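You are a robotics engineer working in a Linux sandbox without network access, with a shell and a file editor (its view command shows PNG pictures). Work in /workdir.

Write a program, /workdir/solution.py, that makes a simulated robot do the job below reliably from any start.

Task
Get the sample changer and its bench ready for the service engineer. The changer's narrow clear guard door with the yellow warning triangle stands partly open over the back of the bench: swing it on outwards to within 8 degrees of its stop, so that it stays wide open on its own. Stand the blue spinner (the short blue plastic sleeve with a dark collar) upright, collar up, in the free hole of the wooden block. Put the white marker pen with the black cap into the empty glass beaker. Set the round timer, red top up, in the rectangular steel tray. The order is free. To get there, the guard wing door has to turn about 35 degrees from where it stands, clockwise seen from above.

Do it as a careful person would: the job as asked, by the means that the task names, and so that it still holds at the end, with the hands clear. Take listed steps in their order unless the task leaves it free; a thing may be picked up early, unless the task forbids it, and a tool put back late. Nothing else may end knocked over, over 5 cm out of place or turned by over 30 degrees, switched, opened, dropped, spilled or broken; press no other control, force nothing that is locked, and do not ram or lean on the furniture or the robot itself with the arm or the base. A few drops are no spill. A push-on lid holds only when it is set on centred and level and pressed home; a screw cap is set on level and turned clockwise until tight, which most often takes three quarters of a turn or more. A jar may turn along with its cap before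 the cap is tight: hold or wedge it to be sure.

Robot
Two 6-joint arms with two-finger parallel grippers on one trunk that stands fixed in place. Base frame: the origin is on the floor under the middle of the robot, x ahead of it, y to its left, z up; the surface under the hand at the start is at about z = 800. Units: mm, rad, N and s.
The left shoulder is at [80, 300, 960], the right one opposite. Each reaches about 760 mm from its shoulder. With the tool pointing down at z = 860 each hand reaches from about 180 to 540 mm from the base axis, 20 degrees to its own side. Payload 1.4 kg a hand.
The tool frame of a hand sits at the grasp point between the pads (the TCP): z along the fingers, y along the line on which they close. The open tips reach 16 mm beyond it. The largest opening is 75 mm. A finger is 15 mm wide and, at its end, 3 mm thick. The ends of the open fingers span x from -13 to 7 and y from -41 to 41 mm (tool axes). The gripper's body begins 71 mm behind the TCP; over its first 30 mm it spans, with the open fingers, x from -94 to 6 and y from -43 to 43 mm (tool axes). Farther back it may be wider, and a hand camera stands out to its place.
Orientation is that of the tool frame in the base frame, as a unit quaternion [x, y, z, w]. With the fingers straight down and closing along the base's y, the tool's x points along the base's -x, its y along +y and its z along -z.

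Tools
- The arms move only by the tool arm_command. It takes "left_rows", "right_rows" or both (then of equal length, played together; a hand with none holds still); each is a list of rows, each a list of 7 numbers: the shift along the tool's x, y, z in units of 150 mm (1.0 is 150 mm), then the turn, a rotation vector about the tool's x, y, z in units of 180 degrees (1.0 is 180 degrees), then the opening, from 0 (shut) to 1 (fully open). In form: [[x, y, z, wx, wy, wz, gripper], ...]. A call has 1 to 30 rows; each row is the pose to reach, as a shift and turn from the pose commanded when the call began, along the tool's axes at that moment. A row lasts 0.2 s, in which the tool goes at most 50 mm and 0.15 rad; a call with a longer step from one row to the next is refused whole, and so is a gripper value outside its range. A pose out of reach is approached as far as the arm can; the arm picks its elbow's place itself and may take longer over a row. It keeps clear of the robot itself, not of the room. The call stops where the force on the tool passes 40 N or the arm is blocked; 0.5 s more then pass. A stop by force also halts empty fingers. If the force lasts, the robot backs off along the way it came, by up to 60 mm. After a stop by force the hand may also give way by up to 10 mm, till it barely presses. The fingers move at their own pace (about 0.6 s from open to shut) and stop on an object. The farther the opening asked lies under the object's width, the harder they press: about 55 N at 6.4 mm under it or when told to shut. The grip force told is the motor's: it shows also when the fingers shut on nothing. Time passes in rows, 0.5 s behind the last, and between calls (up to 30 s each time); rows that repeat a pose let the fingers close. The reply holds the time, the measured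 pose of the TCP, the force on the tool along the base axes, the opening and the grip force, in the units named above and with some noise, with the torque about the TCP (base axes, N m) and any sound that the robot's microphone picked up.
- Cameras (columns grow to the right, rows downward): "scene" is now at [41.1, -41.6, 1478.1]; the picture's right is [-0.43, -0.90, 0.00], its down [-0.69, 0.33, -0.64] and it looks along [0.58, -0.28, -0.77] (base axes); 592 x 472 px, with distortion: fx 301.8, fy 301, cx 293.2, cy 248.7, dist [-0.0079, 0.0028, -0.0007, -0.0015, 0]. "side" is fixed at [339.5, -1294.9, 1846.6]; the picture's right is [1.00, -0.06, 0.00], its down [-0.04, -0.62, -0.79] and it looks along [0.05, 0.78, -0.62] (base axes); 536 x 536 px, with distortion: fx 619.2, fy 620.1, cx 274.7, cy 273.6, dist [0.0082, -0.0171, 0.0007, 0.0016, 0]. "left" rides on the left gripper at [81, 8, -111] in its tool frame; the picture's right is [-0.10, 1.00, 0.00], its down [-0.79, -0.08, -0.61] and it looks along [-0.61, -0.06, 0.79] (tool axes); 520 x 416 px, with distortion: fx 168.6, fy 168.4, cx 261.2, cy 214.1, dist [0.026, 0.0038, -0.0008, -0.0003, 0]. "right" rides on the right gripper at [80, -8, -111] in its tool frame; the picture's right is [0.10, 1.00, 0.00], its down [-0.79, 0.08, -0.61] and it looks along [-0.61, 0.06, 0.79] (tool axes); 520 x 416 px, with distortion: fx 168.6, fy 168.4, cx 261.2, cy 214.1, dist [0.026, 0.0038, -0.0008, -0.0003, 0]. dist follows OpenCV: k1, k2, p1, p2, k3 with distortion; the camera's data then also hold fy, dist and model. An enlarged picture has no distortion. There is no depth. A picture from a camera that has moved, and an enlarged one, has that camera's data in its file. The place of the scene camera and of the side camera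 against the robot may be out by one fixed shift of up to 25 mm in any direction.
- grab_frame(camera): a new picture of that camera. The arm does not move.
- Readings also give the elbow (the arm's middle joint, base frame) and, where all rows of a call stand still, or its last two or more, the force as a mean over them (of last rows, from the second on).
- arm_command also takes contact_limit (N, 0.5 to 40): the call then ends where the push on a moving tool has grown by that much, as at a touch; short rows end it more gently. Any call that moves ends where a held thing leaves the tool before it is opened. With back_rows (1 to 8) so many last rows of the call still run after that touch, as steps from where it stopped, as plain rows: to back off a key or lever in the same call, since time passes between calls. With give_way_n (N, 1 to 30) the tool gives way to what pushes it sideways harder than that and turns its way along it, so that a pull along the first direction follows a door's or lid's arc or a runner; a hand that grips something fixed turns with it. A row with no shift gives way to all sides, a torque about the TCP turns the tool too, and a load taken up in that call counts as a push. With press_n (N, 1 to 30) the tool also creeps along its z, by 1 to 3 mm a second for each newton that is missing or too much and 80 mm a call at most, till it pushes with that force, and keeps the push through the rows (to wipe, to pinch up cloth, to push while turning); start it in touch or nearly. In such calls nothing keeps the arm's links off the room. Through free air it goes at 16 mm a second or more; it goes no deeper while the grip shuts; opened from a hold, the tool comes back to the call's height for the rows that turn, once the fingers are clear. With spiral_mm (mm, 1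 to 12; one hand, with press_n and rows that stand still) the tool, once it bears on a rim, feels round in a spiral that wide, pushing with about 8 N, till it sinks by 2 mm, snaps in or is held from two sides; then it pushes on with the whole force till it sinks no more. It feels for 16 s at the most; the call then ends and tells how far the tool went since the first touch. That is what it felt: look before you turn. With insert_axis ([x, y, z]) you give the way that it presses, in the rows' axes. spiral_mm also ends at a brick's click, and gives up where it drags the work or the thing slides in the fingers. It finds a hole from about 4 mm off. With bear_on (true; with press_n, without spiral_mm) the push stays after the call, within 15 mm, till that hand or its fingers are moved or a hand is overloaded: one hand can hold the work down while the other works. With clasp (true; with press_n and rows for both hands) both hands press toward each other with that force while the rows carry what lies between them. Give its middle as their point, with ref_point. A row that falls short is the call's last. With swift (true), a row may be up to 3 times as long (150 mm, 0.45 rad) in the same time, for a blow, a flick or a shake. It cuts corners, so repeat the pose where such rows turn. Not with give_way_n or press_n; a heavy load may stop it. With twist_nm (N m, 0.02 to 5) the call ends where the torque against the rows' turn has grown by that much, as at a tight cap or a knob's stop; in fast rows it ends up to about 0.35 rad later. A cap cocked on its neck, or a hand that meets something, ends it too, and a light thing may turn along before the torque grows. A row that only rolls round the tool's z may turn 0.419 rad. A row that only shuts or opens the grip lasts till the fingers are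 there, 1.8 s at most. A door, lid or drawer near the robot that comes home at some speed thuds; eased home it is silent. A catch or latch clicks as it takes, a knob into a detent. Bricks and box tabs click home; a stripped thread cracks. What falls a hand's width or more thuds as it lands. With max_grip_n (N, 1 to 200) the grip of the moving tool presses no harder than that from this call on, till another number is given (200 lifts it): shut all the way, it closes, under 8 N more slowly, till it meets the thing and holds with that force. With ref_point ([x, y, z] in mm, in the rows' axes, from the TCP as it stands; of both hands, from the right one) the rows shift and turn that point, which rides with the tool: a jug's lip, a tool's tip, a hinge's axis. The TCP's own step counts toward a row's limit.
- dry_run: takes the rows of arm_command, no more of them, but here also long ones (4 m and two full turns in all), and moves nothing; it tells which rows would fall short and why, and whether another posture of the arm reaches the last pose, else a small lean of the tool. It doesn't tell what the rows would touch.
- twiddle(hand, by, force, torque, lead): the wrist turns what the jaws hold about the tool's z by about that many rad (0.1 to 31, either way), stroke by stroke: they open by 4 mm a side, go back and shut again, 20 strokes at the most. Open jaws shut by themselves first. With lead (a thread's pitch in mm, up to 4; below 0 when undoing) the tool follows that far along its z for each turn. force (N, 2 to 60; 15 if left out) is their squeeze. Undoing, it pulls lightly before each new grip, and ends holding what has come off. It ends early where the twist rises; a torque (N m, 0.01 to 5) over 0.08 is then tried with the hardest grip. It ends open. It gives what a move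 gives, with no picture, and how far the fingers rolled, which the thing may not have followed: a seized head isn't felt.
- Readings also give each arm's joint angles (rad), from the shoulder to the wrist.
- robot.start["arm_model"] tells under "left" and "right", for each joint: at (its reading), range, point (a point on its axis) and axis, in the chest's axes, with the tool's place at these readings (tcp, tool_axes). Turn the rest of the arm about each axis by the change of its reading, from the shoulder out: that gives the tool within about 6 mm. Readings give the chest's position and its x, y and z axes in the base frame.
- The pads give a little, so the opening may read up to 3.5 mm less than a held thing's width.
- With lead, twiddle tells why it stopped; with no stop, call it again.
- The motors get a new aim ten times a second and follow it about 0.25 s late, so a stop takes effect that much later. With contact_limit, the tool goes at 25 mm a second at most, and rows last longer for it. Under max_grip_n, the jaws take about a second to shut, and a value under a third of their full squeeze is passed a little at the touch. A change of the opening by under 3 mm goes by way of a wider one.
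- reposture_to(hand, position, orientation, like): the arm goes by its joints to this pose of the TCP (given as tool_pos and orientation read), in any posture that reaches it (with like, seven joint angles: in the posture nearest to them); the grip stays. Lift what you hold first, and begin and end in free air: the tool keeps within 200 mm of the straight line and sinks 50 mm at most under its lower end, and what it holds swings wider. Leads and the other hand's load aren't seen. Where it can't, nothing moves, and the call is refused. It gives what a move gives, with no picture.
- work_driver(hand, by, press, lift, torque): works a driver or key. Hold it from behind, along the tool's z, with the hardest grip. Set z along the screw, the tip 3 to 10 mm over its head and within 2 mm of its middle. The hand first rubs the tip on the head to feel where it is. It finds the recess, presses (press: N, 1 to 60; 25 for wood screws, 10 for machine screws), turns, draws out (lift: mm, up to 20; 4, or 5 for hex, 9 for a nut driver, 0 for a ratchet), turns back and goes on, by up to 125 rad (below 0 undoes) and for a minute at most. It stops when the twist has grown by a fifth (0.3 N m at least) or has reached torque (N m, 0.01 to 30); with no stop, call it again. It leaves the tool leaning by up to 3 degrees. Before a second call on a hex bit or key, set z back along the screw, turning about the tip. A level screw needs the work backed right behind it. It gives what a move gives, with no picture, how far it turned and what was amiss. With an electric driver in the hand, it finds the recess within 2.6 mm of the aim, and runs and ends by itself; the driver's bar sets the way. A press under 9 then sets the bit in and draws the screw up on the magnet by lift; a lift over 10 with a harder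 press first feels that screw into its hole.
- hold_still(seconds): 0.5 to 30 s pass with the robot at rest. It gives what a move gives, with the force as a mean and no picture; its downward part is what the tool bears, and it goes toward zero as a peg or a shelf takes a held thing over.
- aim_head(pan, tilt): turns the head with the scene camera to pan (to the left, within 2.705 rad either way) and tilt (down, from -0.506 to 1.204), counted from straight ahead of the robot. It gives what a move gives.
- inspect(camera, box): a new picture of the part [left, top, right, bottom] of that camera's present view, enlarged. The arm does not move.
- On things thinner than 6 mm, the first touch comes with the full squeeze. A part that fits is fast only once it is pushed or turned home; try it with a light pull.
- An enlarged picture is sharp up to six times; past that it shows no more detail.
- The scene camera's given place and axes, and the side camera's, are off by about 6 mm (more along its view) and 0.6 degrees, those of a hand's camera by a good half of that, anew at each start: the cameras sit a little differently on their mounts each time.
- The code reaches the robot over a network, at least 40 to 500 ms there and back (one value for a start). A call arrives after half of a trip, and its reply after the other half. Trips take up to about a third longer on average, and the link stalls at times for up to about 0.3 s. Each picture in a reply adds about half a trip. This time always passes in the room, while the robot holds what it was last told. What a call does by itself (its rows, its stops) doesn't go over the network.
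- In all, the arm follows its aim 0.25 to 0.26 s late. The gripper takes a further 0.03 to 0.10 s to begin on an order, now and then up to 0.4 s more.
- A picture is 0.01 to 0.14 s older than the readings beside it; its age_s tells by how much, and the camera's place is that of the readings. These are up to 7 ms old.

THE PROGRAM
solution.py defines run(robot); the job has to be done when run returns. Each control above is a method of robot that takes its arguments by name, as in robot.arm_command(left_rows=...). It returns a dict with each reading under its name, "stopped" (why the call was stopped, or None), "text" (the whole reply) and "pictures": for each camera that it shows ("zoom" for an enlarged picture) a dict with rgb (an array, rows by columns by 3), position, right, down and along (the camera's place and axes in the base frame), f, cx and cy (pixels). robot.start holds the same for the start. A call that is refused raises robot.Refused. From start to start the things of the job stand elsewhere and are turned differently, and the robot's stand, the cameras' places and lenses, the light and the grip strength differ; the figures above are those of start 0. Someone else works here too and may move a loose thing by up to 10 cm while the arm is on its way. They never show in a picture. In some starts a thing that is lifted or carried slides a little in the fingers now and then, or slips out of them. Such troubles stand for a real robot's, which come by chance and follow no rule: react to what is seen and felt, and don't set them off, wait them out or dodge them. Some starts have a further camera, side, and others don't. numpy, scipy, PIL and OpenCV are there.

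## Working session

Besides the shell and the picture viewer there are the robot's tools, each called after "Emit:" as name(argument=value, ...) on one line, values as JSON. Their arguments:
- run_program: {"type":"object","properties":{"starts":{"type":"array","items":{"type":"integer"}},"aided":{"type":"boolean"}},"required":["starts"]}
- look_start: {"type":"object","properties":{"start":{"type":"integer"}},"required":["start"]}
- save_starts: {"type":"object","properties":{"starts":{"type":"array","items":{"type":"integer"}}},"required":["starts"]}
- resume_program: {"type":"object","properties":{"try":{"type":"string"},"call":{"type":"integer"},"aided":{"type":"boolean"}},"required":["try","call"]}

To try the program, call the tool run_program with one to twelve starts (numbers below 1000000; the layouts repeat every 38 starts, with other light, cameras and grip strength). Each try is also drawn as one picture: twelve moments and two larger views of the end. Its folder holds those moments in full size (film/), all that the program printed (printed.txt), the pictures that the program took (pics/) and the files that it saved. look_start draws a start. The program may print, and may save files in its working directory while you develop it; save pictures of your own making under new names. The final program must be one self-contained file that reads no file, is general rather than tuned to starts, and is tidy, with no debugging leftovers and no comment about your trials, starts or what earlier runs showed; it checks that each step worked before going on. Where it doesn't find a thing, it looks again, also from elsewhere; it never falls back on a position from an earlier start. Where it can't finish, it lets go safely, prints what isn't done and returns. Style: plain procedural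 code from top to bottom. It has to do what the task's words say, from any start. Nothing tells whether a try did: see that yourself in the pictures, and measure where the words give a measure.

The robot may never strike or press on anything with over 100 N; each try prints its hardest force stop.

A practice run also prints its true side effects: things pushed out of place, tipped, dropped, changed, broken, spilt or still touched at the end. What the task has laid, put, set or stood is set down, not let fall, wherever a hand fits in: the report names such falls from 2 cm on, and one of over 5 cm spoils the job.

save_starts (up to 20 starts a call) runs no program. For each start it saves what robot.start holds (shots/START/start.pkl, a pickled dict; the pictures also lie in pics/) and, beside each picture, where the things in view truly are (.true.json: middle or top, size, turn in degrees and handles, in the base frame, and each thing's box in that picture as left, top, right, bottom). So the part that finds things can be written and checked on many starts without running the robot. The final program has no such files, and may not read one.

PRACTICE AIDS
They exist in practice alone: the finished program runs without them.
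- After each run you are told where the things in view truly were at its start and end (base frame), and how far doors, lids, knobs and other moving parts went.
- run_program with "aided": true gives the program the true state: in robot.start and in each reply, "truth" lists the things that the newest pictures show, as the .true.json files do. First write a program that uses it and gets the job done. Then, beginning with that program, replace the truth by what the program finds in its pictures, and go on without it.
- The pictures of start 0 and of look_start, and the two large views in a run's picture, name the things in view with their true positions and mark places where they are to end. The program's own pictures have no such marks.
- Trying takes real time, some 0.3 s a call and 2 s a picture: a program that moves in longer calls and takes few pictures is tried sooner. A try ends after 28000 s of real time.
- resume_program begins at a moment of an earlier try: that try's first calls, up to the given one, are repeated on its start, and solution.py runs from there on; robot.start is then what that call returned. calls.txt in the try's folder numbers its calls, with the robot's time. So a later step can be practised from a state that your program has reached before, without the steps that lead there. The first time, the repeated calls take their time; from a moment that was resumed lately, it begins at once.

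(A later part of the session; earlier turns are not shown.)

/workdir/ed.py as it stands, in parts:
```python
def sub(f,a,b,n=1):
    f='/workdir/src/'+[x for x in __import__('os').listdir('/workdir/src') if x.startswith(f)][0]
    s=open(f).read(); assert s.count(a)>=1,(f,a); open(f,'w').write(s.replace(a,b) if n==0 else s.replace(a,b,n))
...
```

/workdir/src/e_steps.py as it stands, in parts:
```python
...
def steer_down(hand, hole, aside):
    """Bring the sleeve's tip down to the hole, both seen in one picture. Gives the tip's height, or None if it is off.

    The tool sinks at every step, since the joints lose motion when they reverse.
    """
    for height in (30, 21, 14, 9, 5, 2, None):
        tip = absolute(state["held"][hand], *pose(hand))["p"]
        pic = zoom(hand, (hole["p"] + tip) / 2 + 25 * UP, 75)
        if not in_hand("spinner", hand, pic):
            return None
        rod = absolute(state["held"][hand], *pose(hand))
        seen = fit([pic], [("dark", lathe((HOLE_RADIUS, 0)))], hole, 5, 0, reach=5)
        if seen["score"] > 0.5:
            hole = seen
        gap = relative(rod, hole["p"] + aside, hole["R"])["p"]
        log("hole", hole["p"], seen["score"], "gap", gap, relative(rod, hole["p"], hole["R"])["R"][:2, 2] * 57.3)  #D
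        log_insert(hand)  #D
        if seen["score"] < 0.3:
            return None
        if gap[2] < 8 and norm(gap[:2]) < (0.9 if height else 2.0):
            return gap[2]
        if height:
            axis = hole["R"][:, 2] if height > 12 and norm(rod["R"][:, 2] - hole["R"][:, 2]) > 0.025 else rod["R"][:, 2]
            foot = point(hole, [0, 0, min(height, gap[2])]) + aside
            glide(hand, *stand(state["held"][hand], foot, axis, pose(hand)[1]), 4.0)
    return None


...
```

```bash
cd /workdir; cat src/a_geometry.py src/b_vision.py
```

```text
"""Bench job: timer into the tray, spinner into the block, pen into the beaker, guard door wide open.

The head camera finds the things; the hand cameras steer every grasp and insertion.
Lengths are in mm and angles in rad, in the base frame unless a name says otherwise.
"""
import cv2
import numpy as np
from scipy.spatial.transform import Rotation

UP = np.array([0.0, 0.0, 1.0])
BENCH = 800.0
SIDE = {"left": 1, "right": -1}


# ---------------------------------------------------------------- geometry

def from_rotvec(v):
    return cv2.Rodrigues(np.asarray(v, float))[0]


def rot(axes, *angles):
    """Turns about the named axes, each axis as the turns before have left it."""
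    R = np.eye(3)
    for axis, angle in zip(axes, angles):
        R = R @ from_rotvec([angle * (axis == name) for name in "XYZ"])
    return R


def to_rotvec(R):
    return Rotation.from_matrix(R).as_rotvec()


def norm(v):
    return float(np.linalg.norm(v))


def unit(v):
    return np.asarray(v, float) / max(norm(v), 1e-9)


def heading(angle):
    return np.array([np.cos(angle), np.sin(angle), 0.0])


def azimuth(v):
    return float(np.arctan2(v[1], v[0]))


def wrap(angle):
    return (angle + np.pi) % (2 * np.pi) - np.pi


def circle(count):
    return np.arange(count) * 2 * np.pi / count


def turn_between(a, b):
    """The smallest rotation that takes direction a to direction b."""
    axis = np.cross(a, b)
    return from_rotvec(unit(axis) * np.arctan2(norm(axis), a @ b))


def lathe(*profile, n=36):
    """Points of a round body about z, from (radius, z) pairs."""
    a = circle(n)
    return np.vstack([np.c_[r * np.cos(a), r * np.sin(a), np.full(n, z)] for r, z in profile])


def lying(toward, rise=0.0):
    """Axes of a rod on the bench whose z runs toward an azimuth."""
    return rot("ZY", toward, np.pi / 2 - rise)


def relative(thing, p, R):
    """A thing's place and axes in the frame that has its origin at p and the axes R."""
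    return dict(thing, p=R.T @ (thing["p"] - p), R=R.T @ thing["R"])


def absolute(thing, p, R):
    return dict(thing, p=p + R @ thing["p"], R=R @ thing["R"])


def point(thing, local):
    return thing["p"] + np.asarray(local, float) @ thing["R"].T


# ---------------------------------------------------------------- shapes of the things
# A shape is a list of (colour, points of a convex part of that colour), with a height and a radius added
# where the part joins another at least as thick. A thing is a dict with its origin p and axes R.
# A rod's origin is its lower end, and its z runs up along it.

TIMER = [("red", lathe((30.5, 48), (30.5, 51), (28, 56)), 48, 30.5)]
SPINNER = [("blue", lathe((6.5, 0), (7.7, 1.2), (8.4, 3.5), (8.4, 50.2)), 50.2, 12.5)]
PEN = [("dark", lathe((7.3, 0), (8.3, 1), (8.3, 9)), 9, 8.3),
       ("dark", lathe((8.8, 86), (8.8, 132), (7.3, 135)), 86, 8.8)]
BEAKER = [("line", lathe((35, 94.5), n=72))]
BLOCK = [("wood", np.array([[sx * (115.5 - a), sy * (25.5 - b), z] for sx in (-1, 1) for sy in (-1, 1)
                            for a, b in ((4, 0), (0, 4)) for z in (0, 56.0)]))]
HOLE_AT, HOLE_DEPTH, HOLE_RADIUS = np.array([90.0, 0.0, 56.0]), 50.0, 9.5
HOLE = [("dark", HOLE_AT + lathe((HOLE_RADIUS, 0)))]
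FINGERS = [("dark", np.array([[6.7, 38, 16], [-5, 36.8, 10], [-42, 40.2, -20], [7, 55.7, -45]]) * [1, s, 1])
           for s in (-1, 1)]
SPINNER_LENGTH, BEAKER_HEIGHT, TRAY_HEIGHT = 74.0, 95.0, 25.0
TRAY_HALF = np.array([100.0, 65.0])
# The door's origin is on the floor under its hinge, with x toward the free edge and y toward its back.
DOOR_SIGN = np.array([130.0, 12.0, 923.0])
DOOR_CORNER = np.array([222.0, 24.0, 1040.0])
DOOR_EDGES = np.array([[[14, 5, 873], [222, 5, 873]], [[14, 5, 893], [202, 5, 893]], [[44, 24, 893], [178, 24, 893]],
                       [[203, 5, 893], [203, 5, 1050]], [[222, 24, 873], [222, 24, 1050]],
                       [[14, 5, 873], [14, 5, 1050]]])
CONTRAST = {"red": 0.05, "blue": 0.025, "wood": 0.02, "dark": 0.04, "line": 0.03, "yellow": 0.03}


# ---------------------------------------------------------------- pictures

def project(pic, points):
    d = np.asarray(points, float) - pic["position"]
    depth = np.maximum(d @ pic["along"], 1.0)
    x, y = d @ pic["right"] / depth, d @ pic["down"] / depth
    if "dist" in pic:
        k1, k2, p1, p2, k3 = pic["dist"]
        r = np.minimum(x * x + y * y, 6.0)
        s = 1 + r * (k1 + r * (k2 + r * k3))
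        x, y = x * s + 2 * p1 * x * y + p2 * (r + 2 * x * x), y * s + p1 * (r + 2 * y * y) + 2 * p2 * x * y
    return np.stack([pic["cx"] + pic["f"] * x, pic["cy"] + pic.get("fy", pic["f"]) * y], -1)


def reframed(pic, p, R):
    """A picture with its camera given in the frame that has its origin at p and the axes R."""
    return dict(pic, position=R.T @ (pic["position"] - p), **{k: R.T @ pic[k] for k in ("right", "down", "along")})


def in_view(pic, uv, border=2):
    h, w = pic["rgb"].shape[:2]
    return (uv[..., 0] > border) & (uv[..., 0] < w - 1 - border) & (uv[..., 1] > border) & (uv[..., 1] < h - 1 - border)


def sample(image, uv):
    uv = np.clip(uv, -9, 9999).astype(np.float32)
    flat = uv.reshape(-1, uv.shape[-2], 2)
    return cv2.remap(image, flat, None, cv2.INTER_LINEAR, borderMode=cv2.BORDER_REPLICATE).reshape(uv.shape[:-1])


def colour(pic, name):
    """How strongly each pixel shows a colour, with the picture's commonest grey taken as white."""
    maps = pic.setdefault("maps", {})
    if not maps:
        rgb = pic["rgb"].astype(np.float32) + 2
        some = rgb[::4, ::4].reshape(-1, 3)
        some = some[some[:, 1] >= 0.6 * np.percentile(some[:, 1], 90)]
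        tint = np.log(some[:, [0, 2]] / some[:, [1]])
        white, cast = np.median(some, 0), np.zeros(2)
        for radius in (0.26, 0.18, 0.12, 0.07):
            grey = np.linalg.norm(tint - cast, axis=1) < radius
            if grey.any():
                white, cast = np.median(some[grey], 0), np.median(tint[grey], 0)
        r, g, b = cv2.split(cv2.GaussianBlur(rgb / white.astype(np.float32), (0, 0), 0.6))
        light = (r + g + b) / 3
        maps.update(red=r - np.maximum(g, b), blue=b - r, wood=np.minimum(r - b, 2 * (g - b)),
                    yellow=np.minimum(r, g) - b, dark=1 - np.maximum(np.maximum(r, g), b), light=light,
                    line=1 - light / cv2.morphologyEx(light, cv2.MORPH_CLOSE, np.ones((9, 9), np.uint8)))
    return maps[name]


def colour_at(pic, name, thing, points):
    return float(np.median(sample(colour(pic, name), project(pic, point(thing, points)))))


def plan_view(pic, name, z, centre, half, step):
    """A colour map redrawn on the level plane at height z, with the places of its cells."""
    x, y = (np.arange(c - h, c + h + step, step) for c, h in zip(centre, np.broadcast_to(half, 2)))
    places = np.stack(np.broadcast_arrays(x[:, None], y[None, :], z), -1)
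    uv = project(pic, places)
    image = colour(pic, name)
    pixels_a_cell = step * pic["f"] / norm(np.r_[centre[:2], z] - pic["position"])
    if pixels_a_cell > 1.5:
        image = cv2.GaussianBlur(image, (0, 0), 0.35 * pixels_a_cell)
    return sample(image, uv) * in_view(pic, uv), places


def blobs(pic, name, levels, z, centre, half, step=1.0, thinnest=7, gap=4):
    """Patches of a colour on a level plane, as (middle, azimuth, length, width), with narrow gaps bridged."""
    view, places = plan_view(pic, name, z, centre, half, step)
    found = []
    for level in levels:
        mask = cv2.morphologyEx((view > level).astype(np.uint8), cv2.MORPH_CLOSE, np.ones((gap, gap), np.uint8))
        mask = cv2.morphologyEx(mask, cv2.MORPH_OPEN, cv2.getStructuringElement(cv2.MORPH_ELLIPSE, (thinnest,) * 2))
        count, labels, stats, _ = cv2.connectedComponentsWithStats(mask)
        for k in range(1, count):
            if stats[k, cv2.CC_STAT_AREA] > 30:
                points = places[labels == k]
                spread, axes = np.linalg.eigh(np.cov(points[:, :2].T))
                width, length = np.sqrt(12 * np.maximum(spread, 0))
                found.append((points.mean(0), azimuth(axes[:, 1]), length, width))
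    return found


def silhouette(pic, points, count):
    """Points spread round the outline of a convex part, with its outward normals in the picture."""
    uv = project(pic, points)
    order = cv2.convexHull(uv.astype(np.float32), returnPoints=False)[:, 0]
    order = np.r_[order, order[0]]
    edges = np.diff(uv[order], axis=0)
    lengths = np.linalg.norm(edges, axis=1) + 1e-9
    run = np.r_[0, np.cumsum(lengths)]
    at = (np.arange(count) + 0.5) / count * run[-1]
    k = np.searchsorted(run, at) - 1
    share = ((at - run[k]) / lengths[k])[:, None]
    return (points[order[k]] * (1 - share) + points[order[k + 1]] * share,
            edges[k][:, ::-1] * [1, -1] / lengths[k, None])


def near_side(pic, points, normals, centre, axis, radius):
    """Where two parts of a rod join, the edge that shows is the near half of the joint, not the far one."""
    eye = unit(np.cross(axis, np.cross(pic["position"] - centre, axis)))
    toward, aside = (points - centre) @ eye, (points - centre) @ np.cross(axis, eye)
    hidden = (np.abs((points - centre) @ axis) < 0.01) & (toward < 0)
    along = unit(project(pic, centre + axis) - project(pic, centre))
    return (points + np.outer(hidden * (np.sqrt(np.maximum(radius ** 2 - aside ** 2, 0)) - toward), eye),
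            np.where(hidden[:, None], 2 * np.outer(normals @ along, along) - normals, normals))


def edge_offsets(pic, name, uv, normals, reach):
    """For each outline point: pixels along its normal to where the colour ends, and whether it does."""
    steps = np.arange(-reach - 1.5, reach + 1.51, 0.5)
    profile = sample(colour(pic, name), uv[:, None] + steps[:, None] * normals[:, None])
    fall = (profile[:, :-4] - profile[:, 4:]) / 2
    steps = steps[2:-2]
    peak = (fall[:, 1:-1] >= fall[:, :-2]) & (fall[:, 1:-1] >= fall[:, 2:])
    k = np.argmax(fall[:, 1:-1] * peak / (1 + (steps[1:-1] / reach) ** 2), axis=1) + 1
    rows = np.arange(len(uv))
    a, b, c = fall[rows, k - 1], fall[rows, k], fall[rows, k + 1]
    offsets = steps[k] + np.clip(0.25 * (a - c) / np.minimum(a - 2 * b + c, -1e-6), -0.5, 0.5)
    return offsets, peak[rows, k - 1] & (b > CONTRAST[name]) & in_view(pic, uv + offsets[:, None] * normals)


def fit(pics, shape, guess, shift, turn, reach=8.0):
    """Move a shape from a guess until its outlines lie on the colour edges of the pictures.

    shift and turn tell how unsure the guess is along and about each axis. The result's
    "score" is the share of the outline in view that lies on an edge.
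    """
    sigma = np.r_[np.broadcast_to(shift, 3), np.broadcast_to(turn, 3)] + 1e-6
    x = np.zeros(6)
    for stage in range(12):
        p, R = guess["p"] + x[:3], from_rotvec(x[3:]) @ guess["R"]
        normal, right, hits, seen = np.diag(sigma ** -2.0), -x / sigma ** 2, 0, 0
        for pic in pics:
            for name, points, *joint in shape:
                points = p + points @ R.T
                points = points[(points - pic["position"]) @ pic["along"] > 15]
                if len(points) < 4:
                    continue
                scale = pic["f"] / np.median((points - pic["position"]) @ pic["along"])
                span = np.ceil(np.clip(reach * scale * 0.7 ** stage, 3, 60))
                points, normals = silhouette(pic, points, 120 if name == "wood" else 60)
                if joint:
                    points, normals = near_side(pic, points, normals, p + joint[0] * R[:, 2], R[:, 2], joint[1])
                uv = project(pic, points)
                offsets, good = edge_offsets(pic, name, uv, normals, span)
                slope = np.stack([((project(pic, points + 0.1 * e) - uv) * normals).sum(1) for e in np.eye(3)], 1) * 10
                slope = np.c_[slope, np.cross(points - p, slope)]
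                width = max(0.6, span / 3 if stage < 9 else 0.0)
                weight = good / (1 + (offsets / width) ** 2) / (2.5 * width) ** 2
                normal += slope.T @ (slope * weight[:, None])
                right += slope.T @ (weight * offsets)
                hits += (good & (np.abs(offsets) < max(1.2, 0.5 * scale))).sum()
                seen += max(in_view(pic, uv).sum(), len(uv) // 2)
        x = x + np.linalg.solve(normal, right)
    return {"p": guess["p"] + x[:3], "R": from_rotvec(x[3:]) @ guess["R"], "score": hits / max(seen, 1)}


def outline_matches(pic, name, z, centre, half, outlines, contrast, step=1.5):
    """Where flat outlines, each (points, normals), lie along edges on a level plane.

    Gives the best few as (score, place, which outline).
    """
    size = int(max(np.abs(points).max() for points, _ in outlines) / step) + 2
    view, places = plan_view(pic, name, z, centre, np.asarray(half) + size * step, step)
    gx, gy = np.gradient(cv2.GaussianBlur(view, (0, 0), 0.6))
    power = gx * gx + gy * gy + contrast ** 2
    fields = [cv2.GaussianBlur(f / power, (0, 0), 1.0) for f in (gx * gx - gy * gy, 2 * gx * gy)]
    scores = []
    for points, normals in outlines:
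        cells = tuple(np.round(points / step).astype(int).T + size)
        total = 0
        for field, weights in zip(fields, (normals[:, 0] ** 2 - normals[:, 1] ** 2, 2 * normals.prod(1))):
            kernel = np.zeros((2 * size + 1, 2 * size + 1), np.float32)
            np.add.at(kernel, cells, weights / len(points))
            total = total + cv2.matchTemplate(field.astype(np.float32), kernel, cv2.TM_CCORR)
        scores.append(total)
    best, which = np.max(scores, 0), np.argmax(scores, 0)
    found = []
    for _ in range(4):
        i, j = np.unravel_index(best.argmax(), best.shape)
        found.append((float(best[i, j]), places[i + size, j + size], int(which[i, j])))
        cv2.circle(best, (int(j), int(i)), int(15 / step), -1.0, -1)
    return found


# ---------------------------------------------------------------- finding the things
# Each finder searches half a width round a centre and gives the best thing or None.

def looseness(pic):
    """How unsure the place and turn of a thing on the bench are in this picture."""
    if pic["camera"] == "scene":
        return (30, 30, 0), (0, 0, 0.5)
    return (30, 30, 12), (0.04, 0.04, 0.5)


def best_of(things, least):
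    things = [t for t in things if t["score"] >= least]
    return max(things, key=lambda t: t["score"]) if things else None


def on_bench(place):
    return np.array([place[0], place[1], BENCH])


def tipped_timer(pic, middle, toward, rise):
    """A timer that lies or leans toward an azimuth, placed so that the rim of its top shows round a place."""
    R = lying(toward, rise)
    guess = {"p": on_bench(middle) + 31 * UP - 52 * R[:, 2] * [1, 1, 0], "R": R}
    rim, normals = silhouette(pic, point(guess, TIMER[0][1]), 12)
    rim = near_side(pic, rim, normals, point(guess, [0, 0, 48]), R[:, 2], 30.5)[0].mean(0)
    sight = middle - pic["position"]
    return dict(guess, p=guess["p"] + middle + sight * (rim[2] - middle[2]) / sight[2] - rim)


def timer_poses(pic, centre, half):
    """What each red patch may be the top of: a timer that stands, lies on its side or leans on something."""
    things = []
    for middle, _, length, _ in blobs(pic, "red", (0.3,), BENCH + 53, centre, half, thinnest=3):
        if 35 < length < 90:
            upright = fit([pic], TIMER, {"p": on_bench(middle), "R": np.eye(3)}, *looseness(pic))
            things.append(dict(upright, score=fit([pic], TIMER, upright, 8, 0)["score"]))
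            if things[-1]["score"] < 0.85:
                things += [fit([pic], TIMER, tipped_timer(pic, middle, toward, 0), *looseness(pic))
                           for toward in circle(16)]
                guesses = [tipped_timer(pic, middle, toward, rise) for toward in circle(8) for rise in (0.45, 0.9)]
                leaning = [fit([pic], TIMER, guess, (20, 20, 8), 0.25) for guess in [upright, *guesses]]
                things += [dict(thing, score=thing["score"] - 0.2) for thing in leaning]
    return things


def stands(thing):
    return thing["R"][2, 2] > 0.85


def find_timer(pic, centre, half):
    thing = best_of(timer_poses(pic, centre, half), 0.5)
    return thing if thing and stands(thing) else None


def find_tipped_timer(pic, centre, half):
    thing = best_of(timer_poses(pic, centre, half), 0.5)
    return thing if thing and not stands(thing) else None


def find_spinner(pic, centre, half):
    things = []
    for middle, angle, length, width in blobs(pic, "blue", (0.15, 0.22), BENCH + 11, centre, half):
        if 28 < length < 80 and 9 < width < 32:
            for toward in (angle, angle + np.pi):
                tip = on_bench(middle) + 8 * UP - 23 * heading(toward)
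                thing = fit([pic], SPINNER, {"p": tip, "R": lying(toward, 0.09)}, *looseness(pic), reach=5)
                if along_rod(pic, "dark", thing, 12, [53, 56, 59, 62, 65]) > 0.45:
                    things.append(thing)
    return best_of(things, 0.45)


def along_rod(pic, name, rod, radius, stations, aside=0.0):
    """A colour along a rod, on the line of its skin that faces the camera, or a line beside that."""
    axis = rod["R"][:, 2]
    across = unit(np.cross(axis, pic["position"] - rod["p"]))
    skin = rod["p"] + radius * np.cross(across, axis) + aside * across
    return float(np.median(sample(colour(pic, name), project(pic, skin + np.outer(stations, axis)))))


def find_pen(pic, centre, half):
    """The black cap, a white barrel with shaded sides, and the black plug at its other end."""
    things, barrel = [], np.arange(14, 82, 3)
    for middle, angle, length, width in blobs(pic, "dark", (0.45, 0.57, 0.68), BENCH + 9, centre, half, 1.0, 11):
        if 35 < length < 75 and 11 < width < 34:
            for toward in (angle, angle + np.pi):
                guesses = [{"p": on_bench(middle) + 9 * UP - s * heading(toward + a), "R": lying(toward + a)}
                           for s in range(98, 125, 3) for a in (-0.12, -0.06, 0, 0.06, 0.12)]
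                guess = max(guesses, key=lambda g: sum(along_rod(pic, "dark", g, 7, [3, 6], a) for a in (-4, 0, 4)))
                thing = fit([pic], PEN, guess, *looseness(pic), reach=7)
                white = along_rod(pic, "light", thing, 8, barrel)
                shade = min(along_rod(pic, "light", thing, 0, barrel, a) for a in (-9, -7.5, 7.5, 9))
                if along_rod(pic, "dark", thing, 8, [3, 4.5, 6]) > 0.35 and white > 0.7 and shade < 0.75 * white:
                    things.append(thing)
    return best_of(things, 0.4)


def find_block(pic, centre, half):
    things = []
    for middle, angle, length, width in blobs(pic, "wood", (0.1, 0.14), BENCH + 28, centre, half, 2.0, gap=19):
        if 170 < length < 330 and 40 < width < 130:
            guess = {"p": on_bench(middle), "R": rot("Z", angle)}
            thing = fit([pic], BLOCK, guess, (30, 30, 20), looseness(pic)[1], reach=16)
            ends = [dict(thing, R=thing["R"] @ rot("Z", a)) for a in (0, np.pi)]
            things.append(max(ends, key=lambda t: colour_at(pic, "wood", t, HOLE_AT + lathe((16, 0), n=16))
                              - colour_at(pic, "blue", t, HOLE_AT + lathe((5, 24), n=8))))
    return best_of(things, 0.45)


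def find_block_by_hole(pic, block):
    """The block from close by, where not all of it may show: each dark round patch is tried as its free hole."""
    hole, guesses = point(block, HOLE_AT), [block]
    for middle, _, length, width in blobs(pic, "dark", (0.55, 0.7), hole[2], hole, 140):
        if width > 10 and length < 30 and colour_at(pic, "wood", {"p": middle, "R": np.eye(3)}, lathe((16, 0))) > 0.1:
            guesses += [dict(block, p=block["p"] + middle - hole + share * (pic["position"] - middle))
                        for share in (-0.1, 0.03, 0.15)]
    things = [fit([pic], BLOCK + HOLE, guess, 20, (0.05, 0.05, 0.15), reach=12) for guess in guesses]
    return best_of([thing for thing in things if fit([pic], HOLE, thing, 0, 0)["score"] > 0.6], 0.5)


def find_beaker(pic, centre, half):
    """The rim shows as a thin dark line. Its size tells a hand camera how far away it is."""
    ring, near = lathe((1, 0), n=120)[:, :2], pic["camera"] != "scene"
    radii = np.arange(28, 44, 1.5) if near else (32.5, 34, 35.5)
    things = []
    for score, place, k in outline_matches(pic, "line", BENCH + BEAKER_HEIGHT, centre, half,
                                           [(r * ring, ring) for r in radii], 0.015):
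        place = place + near * (pic["position"] - place) * (1 - 34.2 / radii[k])
        thing = fit([pic], BEAKER, {"p": place - BEAKER_HEIGHT * UP, "R": np.eye(3)}, *looseness(pic), reach=4)
        rim = point(thing, lathe((33.2, 94.5), (34.2, 94.5), (35.2, 94.5), n=72))
        shown = np.mean(sample(colour(pic, "line"), project(pic, rim)).reshape(3, -1).max(0) > 0.15)
        astray = near * norm((thing["p"] - centre)[:2])
        things.append(dict(thing, score=(score + thing["score"] + shown) / 3 - 0.0005 * astray))
    return best_of(things, 0.37 if near else 0.55)


def rectangle(half):
    """Points along the straight sides of a rounded rectangle, and their normals."""
    x, y = (np.arange(-h + 14, h - 14, 2.0) for h in half)
    points = [np.c_[x, np.full(len(x), s * half[1])] for s in (-1, 1)]
    points += [np.c_[np.full(len(y), s * half[0]), y] for s in (-1, 1)]
    return np.vstack(points), np.repeat([[0, 1], [1, 0]], [2 * len(x), 2 * len(y)], axis=0)


def rim_shown(pic, tray, axis, side):
    """The share of one side of the tray along which the picture has a strong edge."""
    points = np.full((12, 40, 3), TRAY_HEIGHT - 1)
    points[..., axis] = side * (TRAY_HALF[axis] + np.arange(-7, 5)[:, None])
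    points[..., 1 - axis] = np.linspace(-0.8, 0.8, 40) * TRAY_HALF[1 - axis]
    light = sample(colour(pic, "light"), project(pic, point(tray, points)))
    return float(np.minimum(np.abs(light[3:] - light[:-3]) / 0.15, 1).mean(1).max())


def find_tray(pic, centre, half):
    """The rim gives the rough place; rim and floor together tell the one outline from the other.

    From a hand camera one side is hidden by the hand.
    """
    rim, floor, z = rectangle(TRAY_HALF - 2), rectangle(TRAY_HALF - 6), BENCH + TRAY_HEIGHT - 1
    angles, near = np.arange(0, np.pi, np.pi / 45), pic["camera"] != "scene"
    outlines = [[part @ rot("Z", a)[:2, :2].T for part in rim] for a in angles]
    things = []
    for _, place, k in outline_matches(pic, "light", z, centre, half, outlines, 0.03, 2.0):
        eye, both = pic["position"] - place, []
        turns = [rot("Z", angles[k] + a) for a in np.arange(-0.06, 0.07, 0.02)]
        for R in turns:
            top, top_normals, low, low_normals = (part @ R[:2, :2].T for part in rim + floor)
            both.append((np.r_[top, low + (eye[:2] - low) * 22 / (eye[2] + 22)], np.r_[top_normals, low_normals]))
        score, place, k = outline_matches(pic, "light", z, place, 36, both, 0.03, 2.0)[0]
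        tray = {"p": on_bench(place), "R": turns[k]}
        sides = sorted(rim_shown(pic, tray, axis, side) for axis in (0, 1) for side in (-1, 1))
        things.append(dict(tray, score=(score + sum(sides[near:near + 2])) / 3))
    return best_of(things, 0.5 if near else 0.55)


def door_about(pic, local, place, slack):
    """The door whose frame best lies on the picture's edges, with one point of it near a given place."""
    light, things = colour(pic, "light"), []
    edges = np.linspace(DOOR_EDGES[:, 0], DOOR_EDGES[:, 1], 30, axis=1) - local
    shifts = np.array([[x, y, 0] for x in np.arange(-slack, slack + 1, 1.5) for y in np.arange(-slack, slack + 1, 1.5)])
    for angle in np.radians(np.arange(-172, -98, 1.0)):
        R = rot("Z", angle)
        uv = project(pic, place + shifts[:, None, None] + edges @ R.T)
        across = (uv[:, :, -1:] - uv[:, :, :1])[..., ::-1] * [1, -1]
        across /= np.linalg.norm(across, axis=-1, keepdims=True)
        scores = np.minimum(np.abs(sample(light, uv + across) - sample(light, uv - across)) / 0.06, 1).mean((1, 2))
        things.append({"p": place + shifts[scores.argmax()] - R @ local, "R": R, "score": scores.max()})
    return best_of(things, 0.0)


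def find_door(pic, centre, half):
    return best_of([door_about(pic, DOOR_SIGN, middle, 4.5)
                    for middle, _, length, width in blobs(pic, "yellow", (0.12,), DOOR_SIGN[2], centre, half)
                    if 20 < length < 55 and 9 < width < 36], 0.5)


def spinner_in_block(pic, block):
    """Whether a collar with its pale top stands on the block over the hole, with no blue sleeve showing under it."""
    seated = {"p": point(block, HOLE_AT) - HOLE_DEPTH * UP, "R": np.eye(3)}
    top = lathe((7, SPINNER_LENGTH), n=12)
    return (colour_at(pic, "wood", seated, top) < 0.5 * colour_at(pic, "wood", block, HOLE_AT + lathe((19, 0), n=24))
            and colour_at(pic, "dark", seated, top) < 0.45
            and along_rod(pic, "dark", seated, 12, range(52, 67)) > 0.45
            and along_rod(pic, "blue", seated, 12, range(50, 57)) < 0.1)


def pen_in_beaker(pic, beaker):
    """Whether a pen stands on the beaker's bottom and leans on its rim, cap up."""
    def darkness(pen, points):
        return sample(colour(pic, "dark"), project(pic, point(pen, points))).mean()

    cap, barrel = lathe((4, 92), (4, 110), (4, 128), n=6), lathe((3, 60), (3, 72), n=4)
    guesses = [{"p": beaker["p"] + foot, "R": turn_between(UP, unit(rim - foot))}
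               for rim in lathe((24, BEAKER_HEIGHT), n=30) for foot in [*lathe((22, 7), n=10), *lathe((10, 7), n=5)]]
    guesses.sort(key=lambda pen: darkness(pen, barrel) - darkness(pen, cap) - 0.5 * darkness(pen, PEN[0][1]))
    pens = [fit([pic], PEN, guess, (8, 8, 4), 0.1) for guess in guesses[:36:3]]
    return best_of([pen for pen in pens if darkness(pen, cap) > 0.5
                    and norm((pen["p"] - beaker["p"])[:2]) < 33], 0.4) is not None
```

```bash
cd /workdir; cat src/c_arms.py src/d_plan.py; cat build.py; cat t44.py
```

```text
# ---------------------------------------------------------------- the arms

WRIST = np.array([-44.0, 0.0, -166.6])
UPPER_ARM, FOREARM, WRIST_LINK, ELBOW_SET, STRETCH = 264.0, 252.2, 74.0, 0.24, 512.0
LOW = np.array([-2.4, -1.53, 0.04, -1.53, -1.53, -2.05])
HIGH = np.array([2.4, 2.05, 3.05, 1.53, 1.53, 2.05])
DRAWN_IN = [-0.3, 1.7, 1.2, 0.0, 0.0]
OPEN = 75.0

state = {}
things = {}


class Trouble(Exception):
    """A step did not go as planned."""


def tool(toward, tilt=0.0):
    """Tool axes with the camera's side toward an azimuth and the fingers down, leaning to that side by tilt."""
    return rot("ZY", toward + np.pi, np.pi + tilt)


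def shoulder(hand):
    return np.array([60.0, 300.0 * SIDE[hand], 960.0])


def joints(hand, p, R):
    """The joint angles for a tool pose, and how far they are from a stop. 100 mm from full stretch count as 1 rad."""
    wrist = p + R @ WRIST - shoulder(hand)
    pan = azimuth(wrist)
    M = rot("Z", -pan) @ R
    pitch = np.arctan2(M[0, 2], M[2, 2]) % (2 * np.pi)
    out, up = norm(wrist[:2]) - 20 - WRIST_LINK * np.sin(pitch), wrist[2] - WRIST_LINK * np.cos(pitch)
    bend = np.arccos(np.clip((out ** 2 + up ** 2 - UPPER_ARM ** 2 - FOREARM ** 2) / (2 * UPPER_ARM * FOREARM), -1, 1))
    lift = np.arctan2(out, up) - np.arctan2(FOREARM * np.sin(bend), UPPER_ARM + FOREARM * np.cos(bend))
    q = np.array([pan, lift, bend + ELBOW_SET, pitch - lift - bend - ELBOW_SET,
                  -np.arcsin(np.clip(M[1, 2], -1, 1)), np.arctan2(M[1, 0], M[1, 1])])
    return q, min((q - LOW).min(), (HIGH - q).min(), (STRETCH - np.hypot(out, up)) / 100)


def chain(hand, q):
    """The tool pose for joint angles."""
    links = np.array([20, UPPER_ARM, FOREARM, WRIST_LINK])
    slopes = np.array([np.pi / 2, q[1], q[1] + q[2] - ELBOW_SET, sum(q[1:4])])
    R = rot("ZYXZ", q[0], slopes[3], q[4], q[5])
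    return shoulder(hand) + links @ np.sin(slopes) * heading(q[0]) + links @ np.cos(slopes) * UP - R @ WRIST, R


def pose(hand):
    now = state["now"]
    return np.array(now[hand + "_tool_pos"], float), Rotation.from_quat(now[hand + "_orientation"]).as_matrix()


def attempt(label, step, *args):
    """Run a step and tell whether it went through."""
    try:
        step(*args)
    except (Trouble, state["robot"].Refused) as trouble:
        print(f"{label}: {trouble}")
        return False
    return True


def holding(hand):
    return hand in state["held"] and state["now"][hand + "_opening"] > 8


def rows(hand, path):
    """Rows from the measured pose, so that each move also makes up for what the soft joints left undone."""
    (p0, R0), turn, found = pose(hand), np.zeros(3), []
    for p, R in path:
        short = to_rotvec(R0.T @ R)
        turn = min(short, short - 2 * np.pi * unit(short), key=lambda way: norm(way - turn))
        found.append([*(R0.T @ (p - p0) / 150), *(turn / np.pi), state["grip"][hand] / OPEN])
    return {hand + "_rows": found}


def in_reach(hand, path):
    some = [path[i] for i in np.unique(np.linspace(len(path) - 1, 0, 20).astype(int))]
    try:
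        return "fall short" not in state["robot"].dry_run(**rows(hand, some))["text"]
    except state["robot"].Refused:
        return False


def follow(hand, path, **options):
    """Move through a list of poses. With a contact limit, tells whether a touch ended the move."""
    for first in range(0, len(path), 25):
        part, held = line(pose(hand), path[first], 40.0, 0.14) + path[first + 1:first + 25], holding(hand)
        state["now"] = state["robot"].arm_command(**rows(hand, part), **options)
        log_move(hand, part, options)  #D
        if held and not holding(hand):
            raise Trouble("it slipped from the fingers")
        if state["now"]["stopped"] and "contact_limit" in options:
            return True
        if state["now"]["stopped"]:
            raise Trouble(state["now"]["stopped"])
        if "out of reach" in state["now"]["text"] and norm(pose(hand)[0] - part[-1][0]) > 20:
            raise Trouble("the arm fell short")
    return False


def line(start, end, step=25.0, turn_step=0.09):
    (p0, R0), (p1, R1) = start, end
    turn = to_rotvec(R0.T @ R1)
    count = int(max(1, np.ceil(norm(p1 - p0) / step), np.ceil(norm(turn) / turn_step)))
    return [(p0 + share * (p1 - p0), R0 @ from_rotvec(share * turn)) for share in np.arange(1, count + 1) / count]


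def swing(hand, q0, q1):
    """Poses along an even turn of all joints."""
    trial = [chain(hand, q) for q in np.linspace(q0, q1, 11)]
    count = 10 * max(max(norm(b[0] - a[0]) / 30, norm(b[1] - a[1]) / 0.13) for a, b in zip(trial, trial[1:]))
    return [chain(hand, q) for q in np.linspace(q0, q1, int(count) + 2)[1:]]


def glide(hand, p, R, step=25.0, **options):
    return follow(hand, line(pose(hand), (p, R), step), **options)


def settle(hand, p, R, within=1.5, step=15.0):
    """Go to a pose in free air, correcting until the readings are there."""
    for _ in range(6):
        glide(hand, p, R, step)
        at, axes = pose(hand)
        if norm(state["now"][hand + "_ft_force"]) > 24 or at[2] - p[2] > 27:
            raise Trouble("the hand met something")
        if norm((at - p) * [1, 1, 0.6]) < within and norm(to_rotvec(axes.T @ R)) < 0.01 * (1 + within):
            break


def nudge(hand, shift, step=15.0):
    p, R = pose(hand)
    settle(hand, p + shift, R, 6.0, step)


def rise(hand, height):
    """Go straight up or, near a joint's stop, lift the arm from the shoulder, bending it if it is stretched."""
    p, R = pose(hand)
    goal = p + height * UP, R
    if joints(hand, *goal)[1] < 0.08:
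        q = joints(hand, p, R)[0]
        bend = max(1.05 - q[2], 0)
        goal = chain(hand, q + [0, -height / 400 - bend / 2, bend, -bend / 2, 0, 0])
    settle(hand, *goal, 6.0)


def drift(hand):
    """From where the head camera puts things to where an arm finds them; for a new arm, halfway to the other's."""
    known = state["agreed"]
    return (known.get(hand, sum(known.values()) / 2) - state["shift"]["scene"]) * [1, 1, 0]


def set_grip(hand, opening):
    state["grip"][hand] = opening
    follow(hand, [pose(hand)] * 4, **({"max_grip_n": 200} if opening else {}))


# ---------------------------------------------------------------- choosing grasps and ways

# Upright obstacles in each thing's level frame: middle x, y, half length, half width, rounding, height.
# The row stands for the racks and the gauge that flank the block.
OUTLINES = {
    "timer": [(0, 0, 0, 0, 32, 58)],
    "tipped timer": [(28, 0, 28, 31, 0, 62)],
    "spinner": [(37, 0, 27, 0, 13, 26)],
    "pen": [(67, 0, 59, 0, 10, 20)],
    "beaker": [(0, 0, 0, 0, 39, 96)],
    "filled beaker": [(0, 0, 0, 0, 55, 140)],
    "tray": [(0, 62, 97, 0, 4, 26), (0, -62, 97, 0, 4, 26), (97, 0, 0, 62, 4, 26), (-97, 0, 0, 62, 4, 26)],
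    "block": [(0, 0, 116, 26, 0, 57), (-22, 0, 68, 0, 13, 81)],
    "filled block": [(90, 0, 0, 0, 13, 81)],
    "row": [(-280, -15, 122, 26, 0, 71), (-280, -15, 100, 0, 8, 190), (210, 10, 0, 0, 37, 30),
            (210, 10, 0, 0, 20, 133), (405, 40, 93, 49, 0, 68), (0, 210, 300, 70, 0, 45)],
}
OWN_BODY = [(0, 0, 1, 0, 155, 380, 10, 875), (60, 300, 1, 0, 0, 0, 55, 1000), (60, -300, 1, 0, 0, 0, 55, 1000)]
RODS = ("spinner", "pen", "tipped timer")
# Spheres that cover each carried thing: height along its axis, radius.
BULK = {"timer": [(28, 36)], "tipped timer": [(28, 38)], "spinner": [(8, 9), (30, 10), (60, 13)],
        "pen": [(s, 10) for s in range(8, 135, 20)]}
# Where the tool may grip: how far along the thing's axis, and how far above that point. The first is the best.
GRIPS = {"timer": [(53.0, -31.0), (53.0, -4.0)], "tipped timer": [(20.0, 0.0), (26.0, 14.0)],
         "spinner": [(68.0, 7.0), (30.0, 10.0)], "pen": [(118.0, 10.0), (67.0, 10.0)]}
WIDTHS = {"timer": (54, 67), "tipped timer": (54, 67), "spinner": (12, 29), "pen": (11, 24)}
GRIP_OPENING = {"timer": OPEN, "tipped timer": OPEN, "spinner": 44.0, "pen": 38.0}
LOOSE_OPENING = {"timer": OPEN, "tipped timer": OPEN, "spinner": 38.0, "pen": 36.0}
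LOOK_FROM = {"timer": 70.0, "tipped timer": 70.0, "spinner": 40.0, "pen": 40.0}
WAY_IN = {"timer": 60.0, "tipped timer": 50.0, "spinner": 90.0, "pen": 120.0}
# A rod can be stood up only when the camera looks down it to its lower end and the fingers lean that way.
ROD_TILT, LEAN = 0.52, 0.24
# A grasp is the hand's turn against the thing, its tilt, its lean to one side, and which of the grips it takes.
FINAL_GRASPS = {"timer": [(turn, tilt, 0.0, grip) for turn in circle(24) for tilt in (0.0, -0.3) for grip in (0, 1)],
                "tipped timer": [(0.0, 0.65, 0.0, grip) for grip in (0, 1)],
                "spinner": [(0.0, ROD_TILT, 0.0, 0)], "pen": [(0.0, ROD_TILT, 0.0, 0)]}
SHIFT_GRASPS = {name: [(turn, tilt, lean, grip) for turn in (0.0, np.pi) for tilt in (0.0, -0.3, 0.3, -0.5)
                       for lean in (0.0, -0.3, 0.3) for grip in range(len(GRIPS[name]))] for name in RODS}
SHIFT_GRASPS["timer"] = FINAL_GRASPS["timer"][::3]
HOMES = {"timer": "tray", "tipped timer": "tray", "spinner": "block", "pen": "beaker"}


def hand_spheres(opening):
    """Spheres (x, y, z, radius) in the tool frame that cover the fingers, the body and the camera."""
    fingers = [(x, side * (opening / 2 + thick), z, 0) for side in (-1, 1)
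               for z, back, thick in ((16, -8, 3), (0, -25, 6), (-20, -45, 10), (-35, -57, 18), (-50, -70, 27),
                                      (-68, -94, 27)) for x in np.linspace(back, 7, 5)]
    body = [(x, y, z, 0) for x in np.linspace(-94, 6, 5) for y in (-43, -15, 15, 43) for z in (-71, -101)]
    wrist = [(-44, 0, z, 33) for z in (-120, -150, -180, -210)]
    camera = [(x, 0, -135, 10) for x in (0, 20, 40, 60)] + [(88, 0, -128, 32)]
    return np.array(fingers + body + wrist + camera, float)


def thing_spheres(name, thing):
    return np.array([[*point(thing, [0, 0, s]), radius] for s, radius in BULK[name]])


def placed(spheres, p, R):
    return np.c_[p + spheres[:, :3] @ R.T, spheres[:, 3]]


def obstacles(*but):
    """Rows of middle x, y, cosine and sine of the turn, half length, half width, rounding and top."""
    found = list(OWN_BODY)
    for name, thing in things.items():
        if name in OUTLINES and name not in but:
            R = rot("Z", azimuth(thing["R"][:, 2 if name in RODS else 0]))
            found += [[*(thing["p"] + R @ [x, y, 0])[:2], *R[:2, 0], a, b, r, BENCH + height]
                      for x, y, a, b, r, height in OUTLINES[name]]
    return np.array(found)


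def clearance(spheres, around):
    x, y, cos, sin, a, b, rounding, top = around.T
    dx, dy = spheres[:, :1] - x, spheres[:, 1:2] - y
    beside = np.hypot(np.maximum(np.abs(dx * cos + dy * sin) - a, 0), np.maximum(np.abs(dy * cos - dx * sin) - b, 0))
    beside, above = beside - rounding, spheres[:, 2:3] - top
    gaps = np.hypot(np.maximum(beside, 0), np.maximum(above, 0)) + np.minimum(np.maximum(beside, above), 0)
    return float((gaps - spheres[:, 3:]).min())


def hover(hand, p, R):
    """The pose to look at a grasp from: above it, and leaning less where the wrist needs that."""
    poses = [(p + 90 * UP, R @ rot("Y", -back)) for back in (0.0, 0.3)]
    return max(poses, key=lambda at: min(joints(hand, *at)[1], 0.2))


def ease(hand, p, R, spheres, around, way_in):
    """How freely a hand comes down to a pose: 1 is roomy, below 0 it meets a thing or a joint's stop."""
    reach = (min(joints(hand, p + drift(hand) + h * UP, R)[1] for h in (0, way_in)) - 0.06) / 0.2
    if reach < 0:
        return reach - 1
    room = (clearance(placed(spheres, p, R), around) - 3) / 22
    return min(reach, room, 1) * (1 + 0.04 * (min(reach, 3) + np.clip(room, 0, 2)))


def grasp_pose(name, thing, grasp):
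    turn, tilt, lean, grip = grasp
    along, above = GRIPS[name][grip]
    toward = turn if name == "timer" else azimuth(-thing["R"][:, 2]) + turn
    aside = from_rotvec(lean * heading(toward))
    return point(thing, [0, 0, along]) + above * aside @ UP, aside @ tool(toward, tilt)


def stand(held, foot, axis, R):
    """The tool pose, turned as little as may be from R, that stands a held thing at foot along axis."""
    R = turn_between(R @ held["R"][:, 2], axis) @ R
    return foot - R @ held["p"], R


def final_pose(name, held, toward):
    """The tool pose with the held thing in its place and the camera's side toward an azimuth."""
    if name == "timer":
        return stand(held, things["tray"]["p"] + 2 * UP, UP, tool(toward))
    R = tool(toward, ROD_TILT - np.pi / 2)
    if name == "spinner":
        return stand(held, point(things["block"], HOLE_AT) - HOLE_DEPTH * UP, UP, R)
    return stand(held, things[HOMES[name]]["p"] + 6 * UP + 12 * heading(toward), rot("ZY", toward, -LEAN)[:, 2], R)


def placings(name, hand, held):
    """The ways to bring a held thing to its place, best first, as (ease, azimuth of the camera's side)."""
    spheres, around = hand_spheres(LOOSE_OPENING[name]), obstacles(name)
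    spheres = spheres[spheres[:, 2] < (20 if name == "timer" else -10)]
    return sorted(((ease(hand, *final_pose(name, held, toward), spheres, around, WAY_IN[name]), toward)
                   for toward in circle(48)), reverse=True)


def plans(name):
    """Ways to go on with a thing, best first, as (ease, hand, grasp, spot).

    With no spot, the grasp serves to put the thing in its place. Else the thing is
    to be laid down at the spot first, where a grasp that serves is easier.
    """
    thing, around = things[name], obstacles(name)
    spheres = np.vstack([hand_spheres(GRIP_OPENING[name]), hand_spheres(np.mean(WIDTHS[name]))])
    placing = {(hand, tilt): placings(name, hand, relative(thing, *grasp_pose(name, thing, (0, tilt, 0, 0))))[0][0]
               for hand in SIDE for tilt in {grasp[1] for grasp in FINAL_GRASPS[name]}}

    def grasp_ease(where, hand, grasp):
        p, R = grasp_pose(name, where, grasp)
        score = ease(hand, p, R, spheres, around, LOOK_FROM[name])
        if score < 0 or joints(hand, *hover(hand, p + drift(hand), R))[1] < 0.08:
            return -1
        _, tilt, lean, grip = grasp
        worse_grip = (0.45 if "timer" in name else 0.15) * grip
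        return score * (1 - 1.5 * abs(lean)) * (1 - 1.3 * min(tilt, 0) ** 2) * (1 - worse_grip)

    def direct(where, grasps):
        return [(min(grasp_ease(where, hand, grasp), placing[hand, grasp[1]]), hand, grasp, None)
                for hand in SIDE for grasp in grasps if placing[hand, grasp[1]] > 0]

    found = direct(thing, FINAL_GRASPS[name])
    if max([plan[0] for plan in found], default=-1) < 0.45:
        holds = [(grasp_ease(thing, hand, grasp), hand, grasp) for hand in SIDE for grasp in SHIFT_GRASPS[name]]
        holds = sorted((hold for hold in holds if hold[0] > 0), reverse=True)[:12]
        for cost, spot in spots(name, thing):
            room = (clearance(thing_spheres(name, spot), around) - 10) / 22
            then = max([plan[0] for plan in direct(spot, FINAL_GRASPS[name][::5])], default=-1) if room > 0 else -1
            found += [((0.55 - cost) * first * min(room, then, grasp_ease(spot, hand, grasp)), hand, grasp, spot)
                      for first, hand, grasp in holds if then > 0]
    return sorted((plan for plan in found if plan[0] > 0), key=lambda plan: -plan[0])


def spots(name, thing):
    """Poses on the bench that a thing might be laid down in, each with a small cost for the way there."""
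    grip = point(thing, [0, 0, GRIPS[name][0][0]])
    for x in things["row"]["p"][0] - np.array([130, 170, 210, 250]):
        for y in grip[1] + np.array([0, -50, 50, -110, 110, -180, 180]):
            for angle in [0.0] if name == "timer" else wrap(circle(18)):
                R = rot("Z", angle)
                spot = dict(thing, p=[x, y, grip[2]] + R @ (thing["p"] - grip), R=R @ thing["R"])
                if spot["p"][0] > things["row"]["p"][0] - 300:
                    yield 0.0005 * np.hypot(x - grip[0], y - grip[1]) + 0.03 * abs(angle), spot


def ways(hand, start, goal, spheres, around):
    """Ways between two poses, the lowest clear one first: straight up, across by the joints, straight down."""
    ends = []
    for p, R in (start, goal):
        raised = [(h, (p + h * UP, R), *joints(hand, p + h * UP, R)) for h in (0, 25, 50, 80, 120, 170)]
        ends.append([(h, at, q) for h, at, q, margin in raised if margin > 0.04 or h == 0])
    found = []
    for h0, a, q0 in ends[0]:
        for h1, b, q1 in ends[1]:
            swept = np.vstack([placed(spheres, *chain(hand, q)) for q in np.linspace(q0, q1, 20)])
            room = min(clearance(swept, around), (swept[:, 2] - swept[:, 3]).min() - BENCH + 3)
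            if room > 0:
                found.append((min(room, 28) - 0.02 * (h0 + h1), (h0, a, q0), (h1, b, q1)))
    for room, (h0, a, q0), (h1, b, q1) in sorted(found, key=lambda way: -way[0])[:8]:
        log("way room %.0f lift %.0f %.0f" % (room, h0, h1))  #D
        yield [line(start, a) if h0 else [], swing(hand, q0, q1), line(b, goal) if h1 else []]


def moving_spheres(hand):
    load = [thing_spheres(state["in hand"], state["held"][hand])] if holding(hand) else []
    return np.vstack([hand_spheres(state["now"][hand + "_opening"]), *load])


def travel(hand, p, R):
    for up, across, down in ways(hand, pose(hand), (p, R), moving_spheres(hand), obstacles()):
        if in_reach(hand, up + across + down):
            if up:
                settle(hand, *up[-1], 6.0, 25.0)
            follow(hand, across)
            follow(hand, down)
            return
    raise Trouble("no clear way")


def parked(hand):
    """The posture with the arm drawn in and turned aside, out of the head camera's sight of the bench."""
    return np.array([1.7 * SIDE[hand], *DRAWN_IN])


import glob,sys,re
s=''.join(open(f).read() for f in sorted(glob.glob('/workdir/src/*.py')))
if 'final' in sys.argv: s=''.join(l for l in s.splitlines(True) if not l.rstrip().endswith('#D'))
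else: s+=open('/workdir/debug.py').read()+(open('/workdir/hooks.py').read() if 'hooks' in sys.argv else '')
open('/workdir/solution.py','w').write(s)
compile(s,'solution.py','exec')
print(len(s.splitlines()),'lines')
from lib import *
import multiprocessing as mp
CONTRAST['hole']=float(os.environ.get('C',0.1))
def addmap(P):
    colour(P,'dark');m=P['maps']
    # red channel from the stored maps
    rgb=P['rgb'].astype(np.float32)+2
    b=cv2.GaussianBlur(rgb,(0,0),0.6)
    m['hole']=m['dark']+np.maximum(m['blue'],0)
def seqs(d):
    n=int(d[5:8]),int(d.split('start')[1]);M=load(n);ks=sorted(M);out=[]
    txt=open(d+'/log.txt').read().split('\n')
    cur=None
    for l in txt:
        if '] confirm block (' in l: cur=[int(l[1:].split()[0])];out.append(cur)
        elif '] hole [' in l and cur is not None: cur.append(int(l[1:].split()[0]))
    return n,M,[s for s in out if len(s)>3]
def work(d):
    try: n,M,S=seqs(d)
    except Exception as e: return []
    res=[]
    for s in S:
        m=M[s[0]];block=find_block_by_hole(pic(m),m['things']['block'])
        if not block: continue
        PP=[pic(M[k]) for k in s[1:]]
        for P in PP: addmap(P)
        r={}
        for v,(name,turn) in dict(old=('dark',0),col=('hole',0),tilt=('hole',(.02,.02,0))).items():
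            hole={'p':point(block,HOLE_AT),'R':block['R']};tr=[]
            for P in PP:
                seen=fit([P],[(name,lathe((HOLE_RADIUS,0)))],hole,5,turn,reach=5)
                step=norm((seen['p']-hole['p']))
                if seen['score']>.5: hole=seen
                tr.append((step,seen['score'],*(57.3*(hole['R'][:2,2]-block['R'][:2,2]))))
            r[v]=np.array(tr)
        res.append((n,s[0],block['score'],r))
    return res
if __name__=='__main__':
    D=[d for d in sorted(glob.glob('runs/0*')) if int(d[5:8]) in (23,24,38) and os.path.exists(d+'/dbg.pkl')]
    with mp.Pool(6) as p: R=sum(p.map(work,D),[])
    np.set_printoptions(precision=1)
    for n,k,sc,r in R:
        print(n,k,'blk %.2f'%sc,'|',*['%s step %.1f sc %.2f/%.2f |'%(v,t[2:,0].max(),t[1,1],t[-1,1]) for v,t in r.items()],r['tilt'][1,2:],r['tilt'][-3,2:],r['tilt'][-1,2:])
```

```bash
cd /workdir; cp -r src src_v25; python3 - <<'E'
from ed import *
sub('e','''hole, 5, 0, reach=5)''','''hole, 5, (0.02, 0.02, 0), reach=5)''')
E
grep -n 'HOLE_RADIUS, 0)))\]' src/e_steps.py; python3 build.py final; awk 'length>120' solution.py; grep -n 'log(\|log_\|#D' solution.py
```

```text
373:        seen = fit([pic], [("dark", lathe((HOLE_RADIUS, 0)))], hole, 5, (0.02, 0.02, 0), reach=5)
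1488 lines
151:        tint = np.log(some[:, [0, 2]] / some[:, [1]])
```

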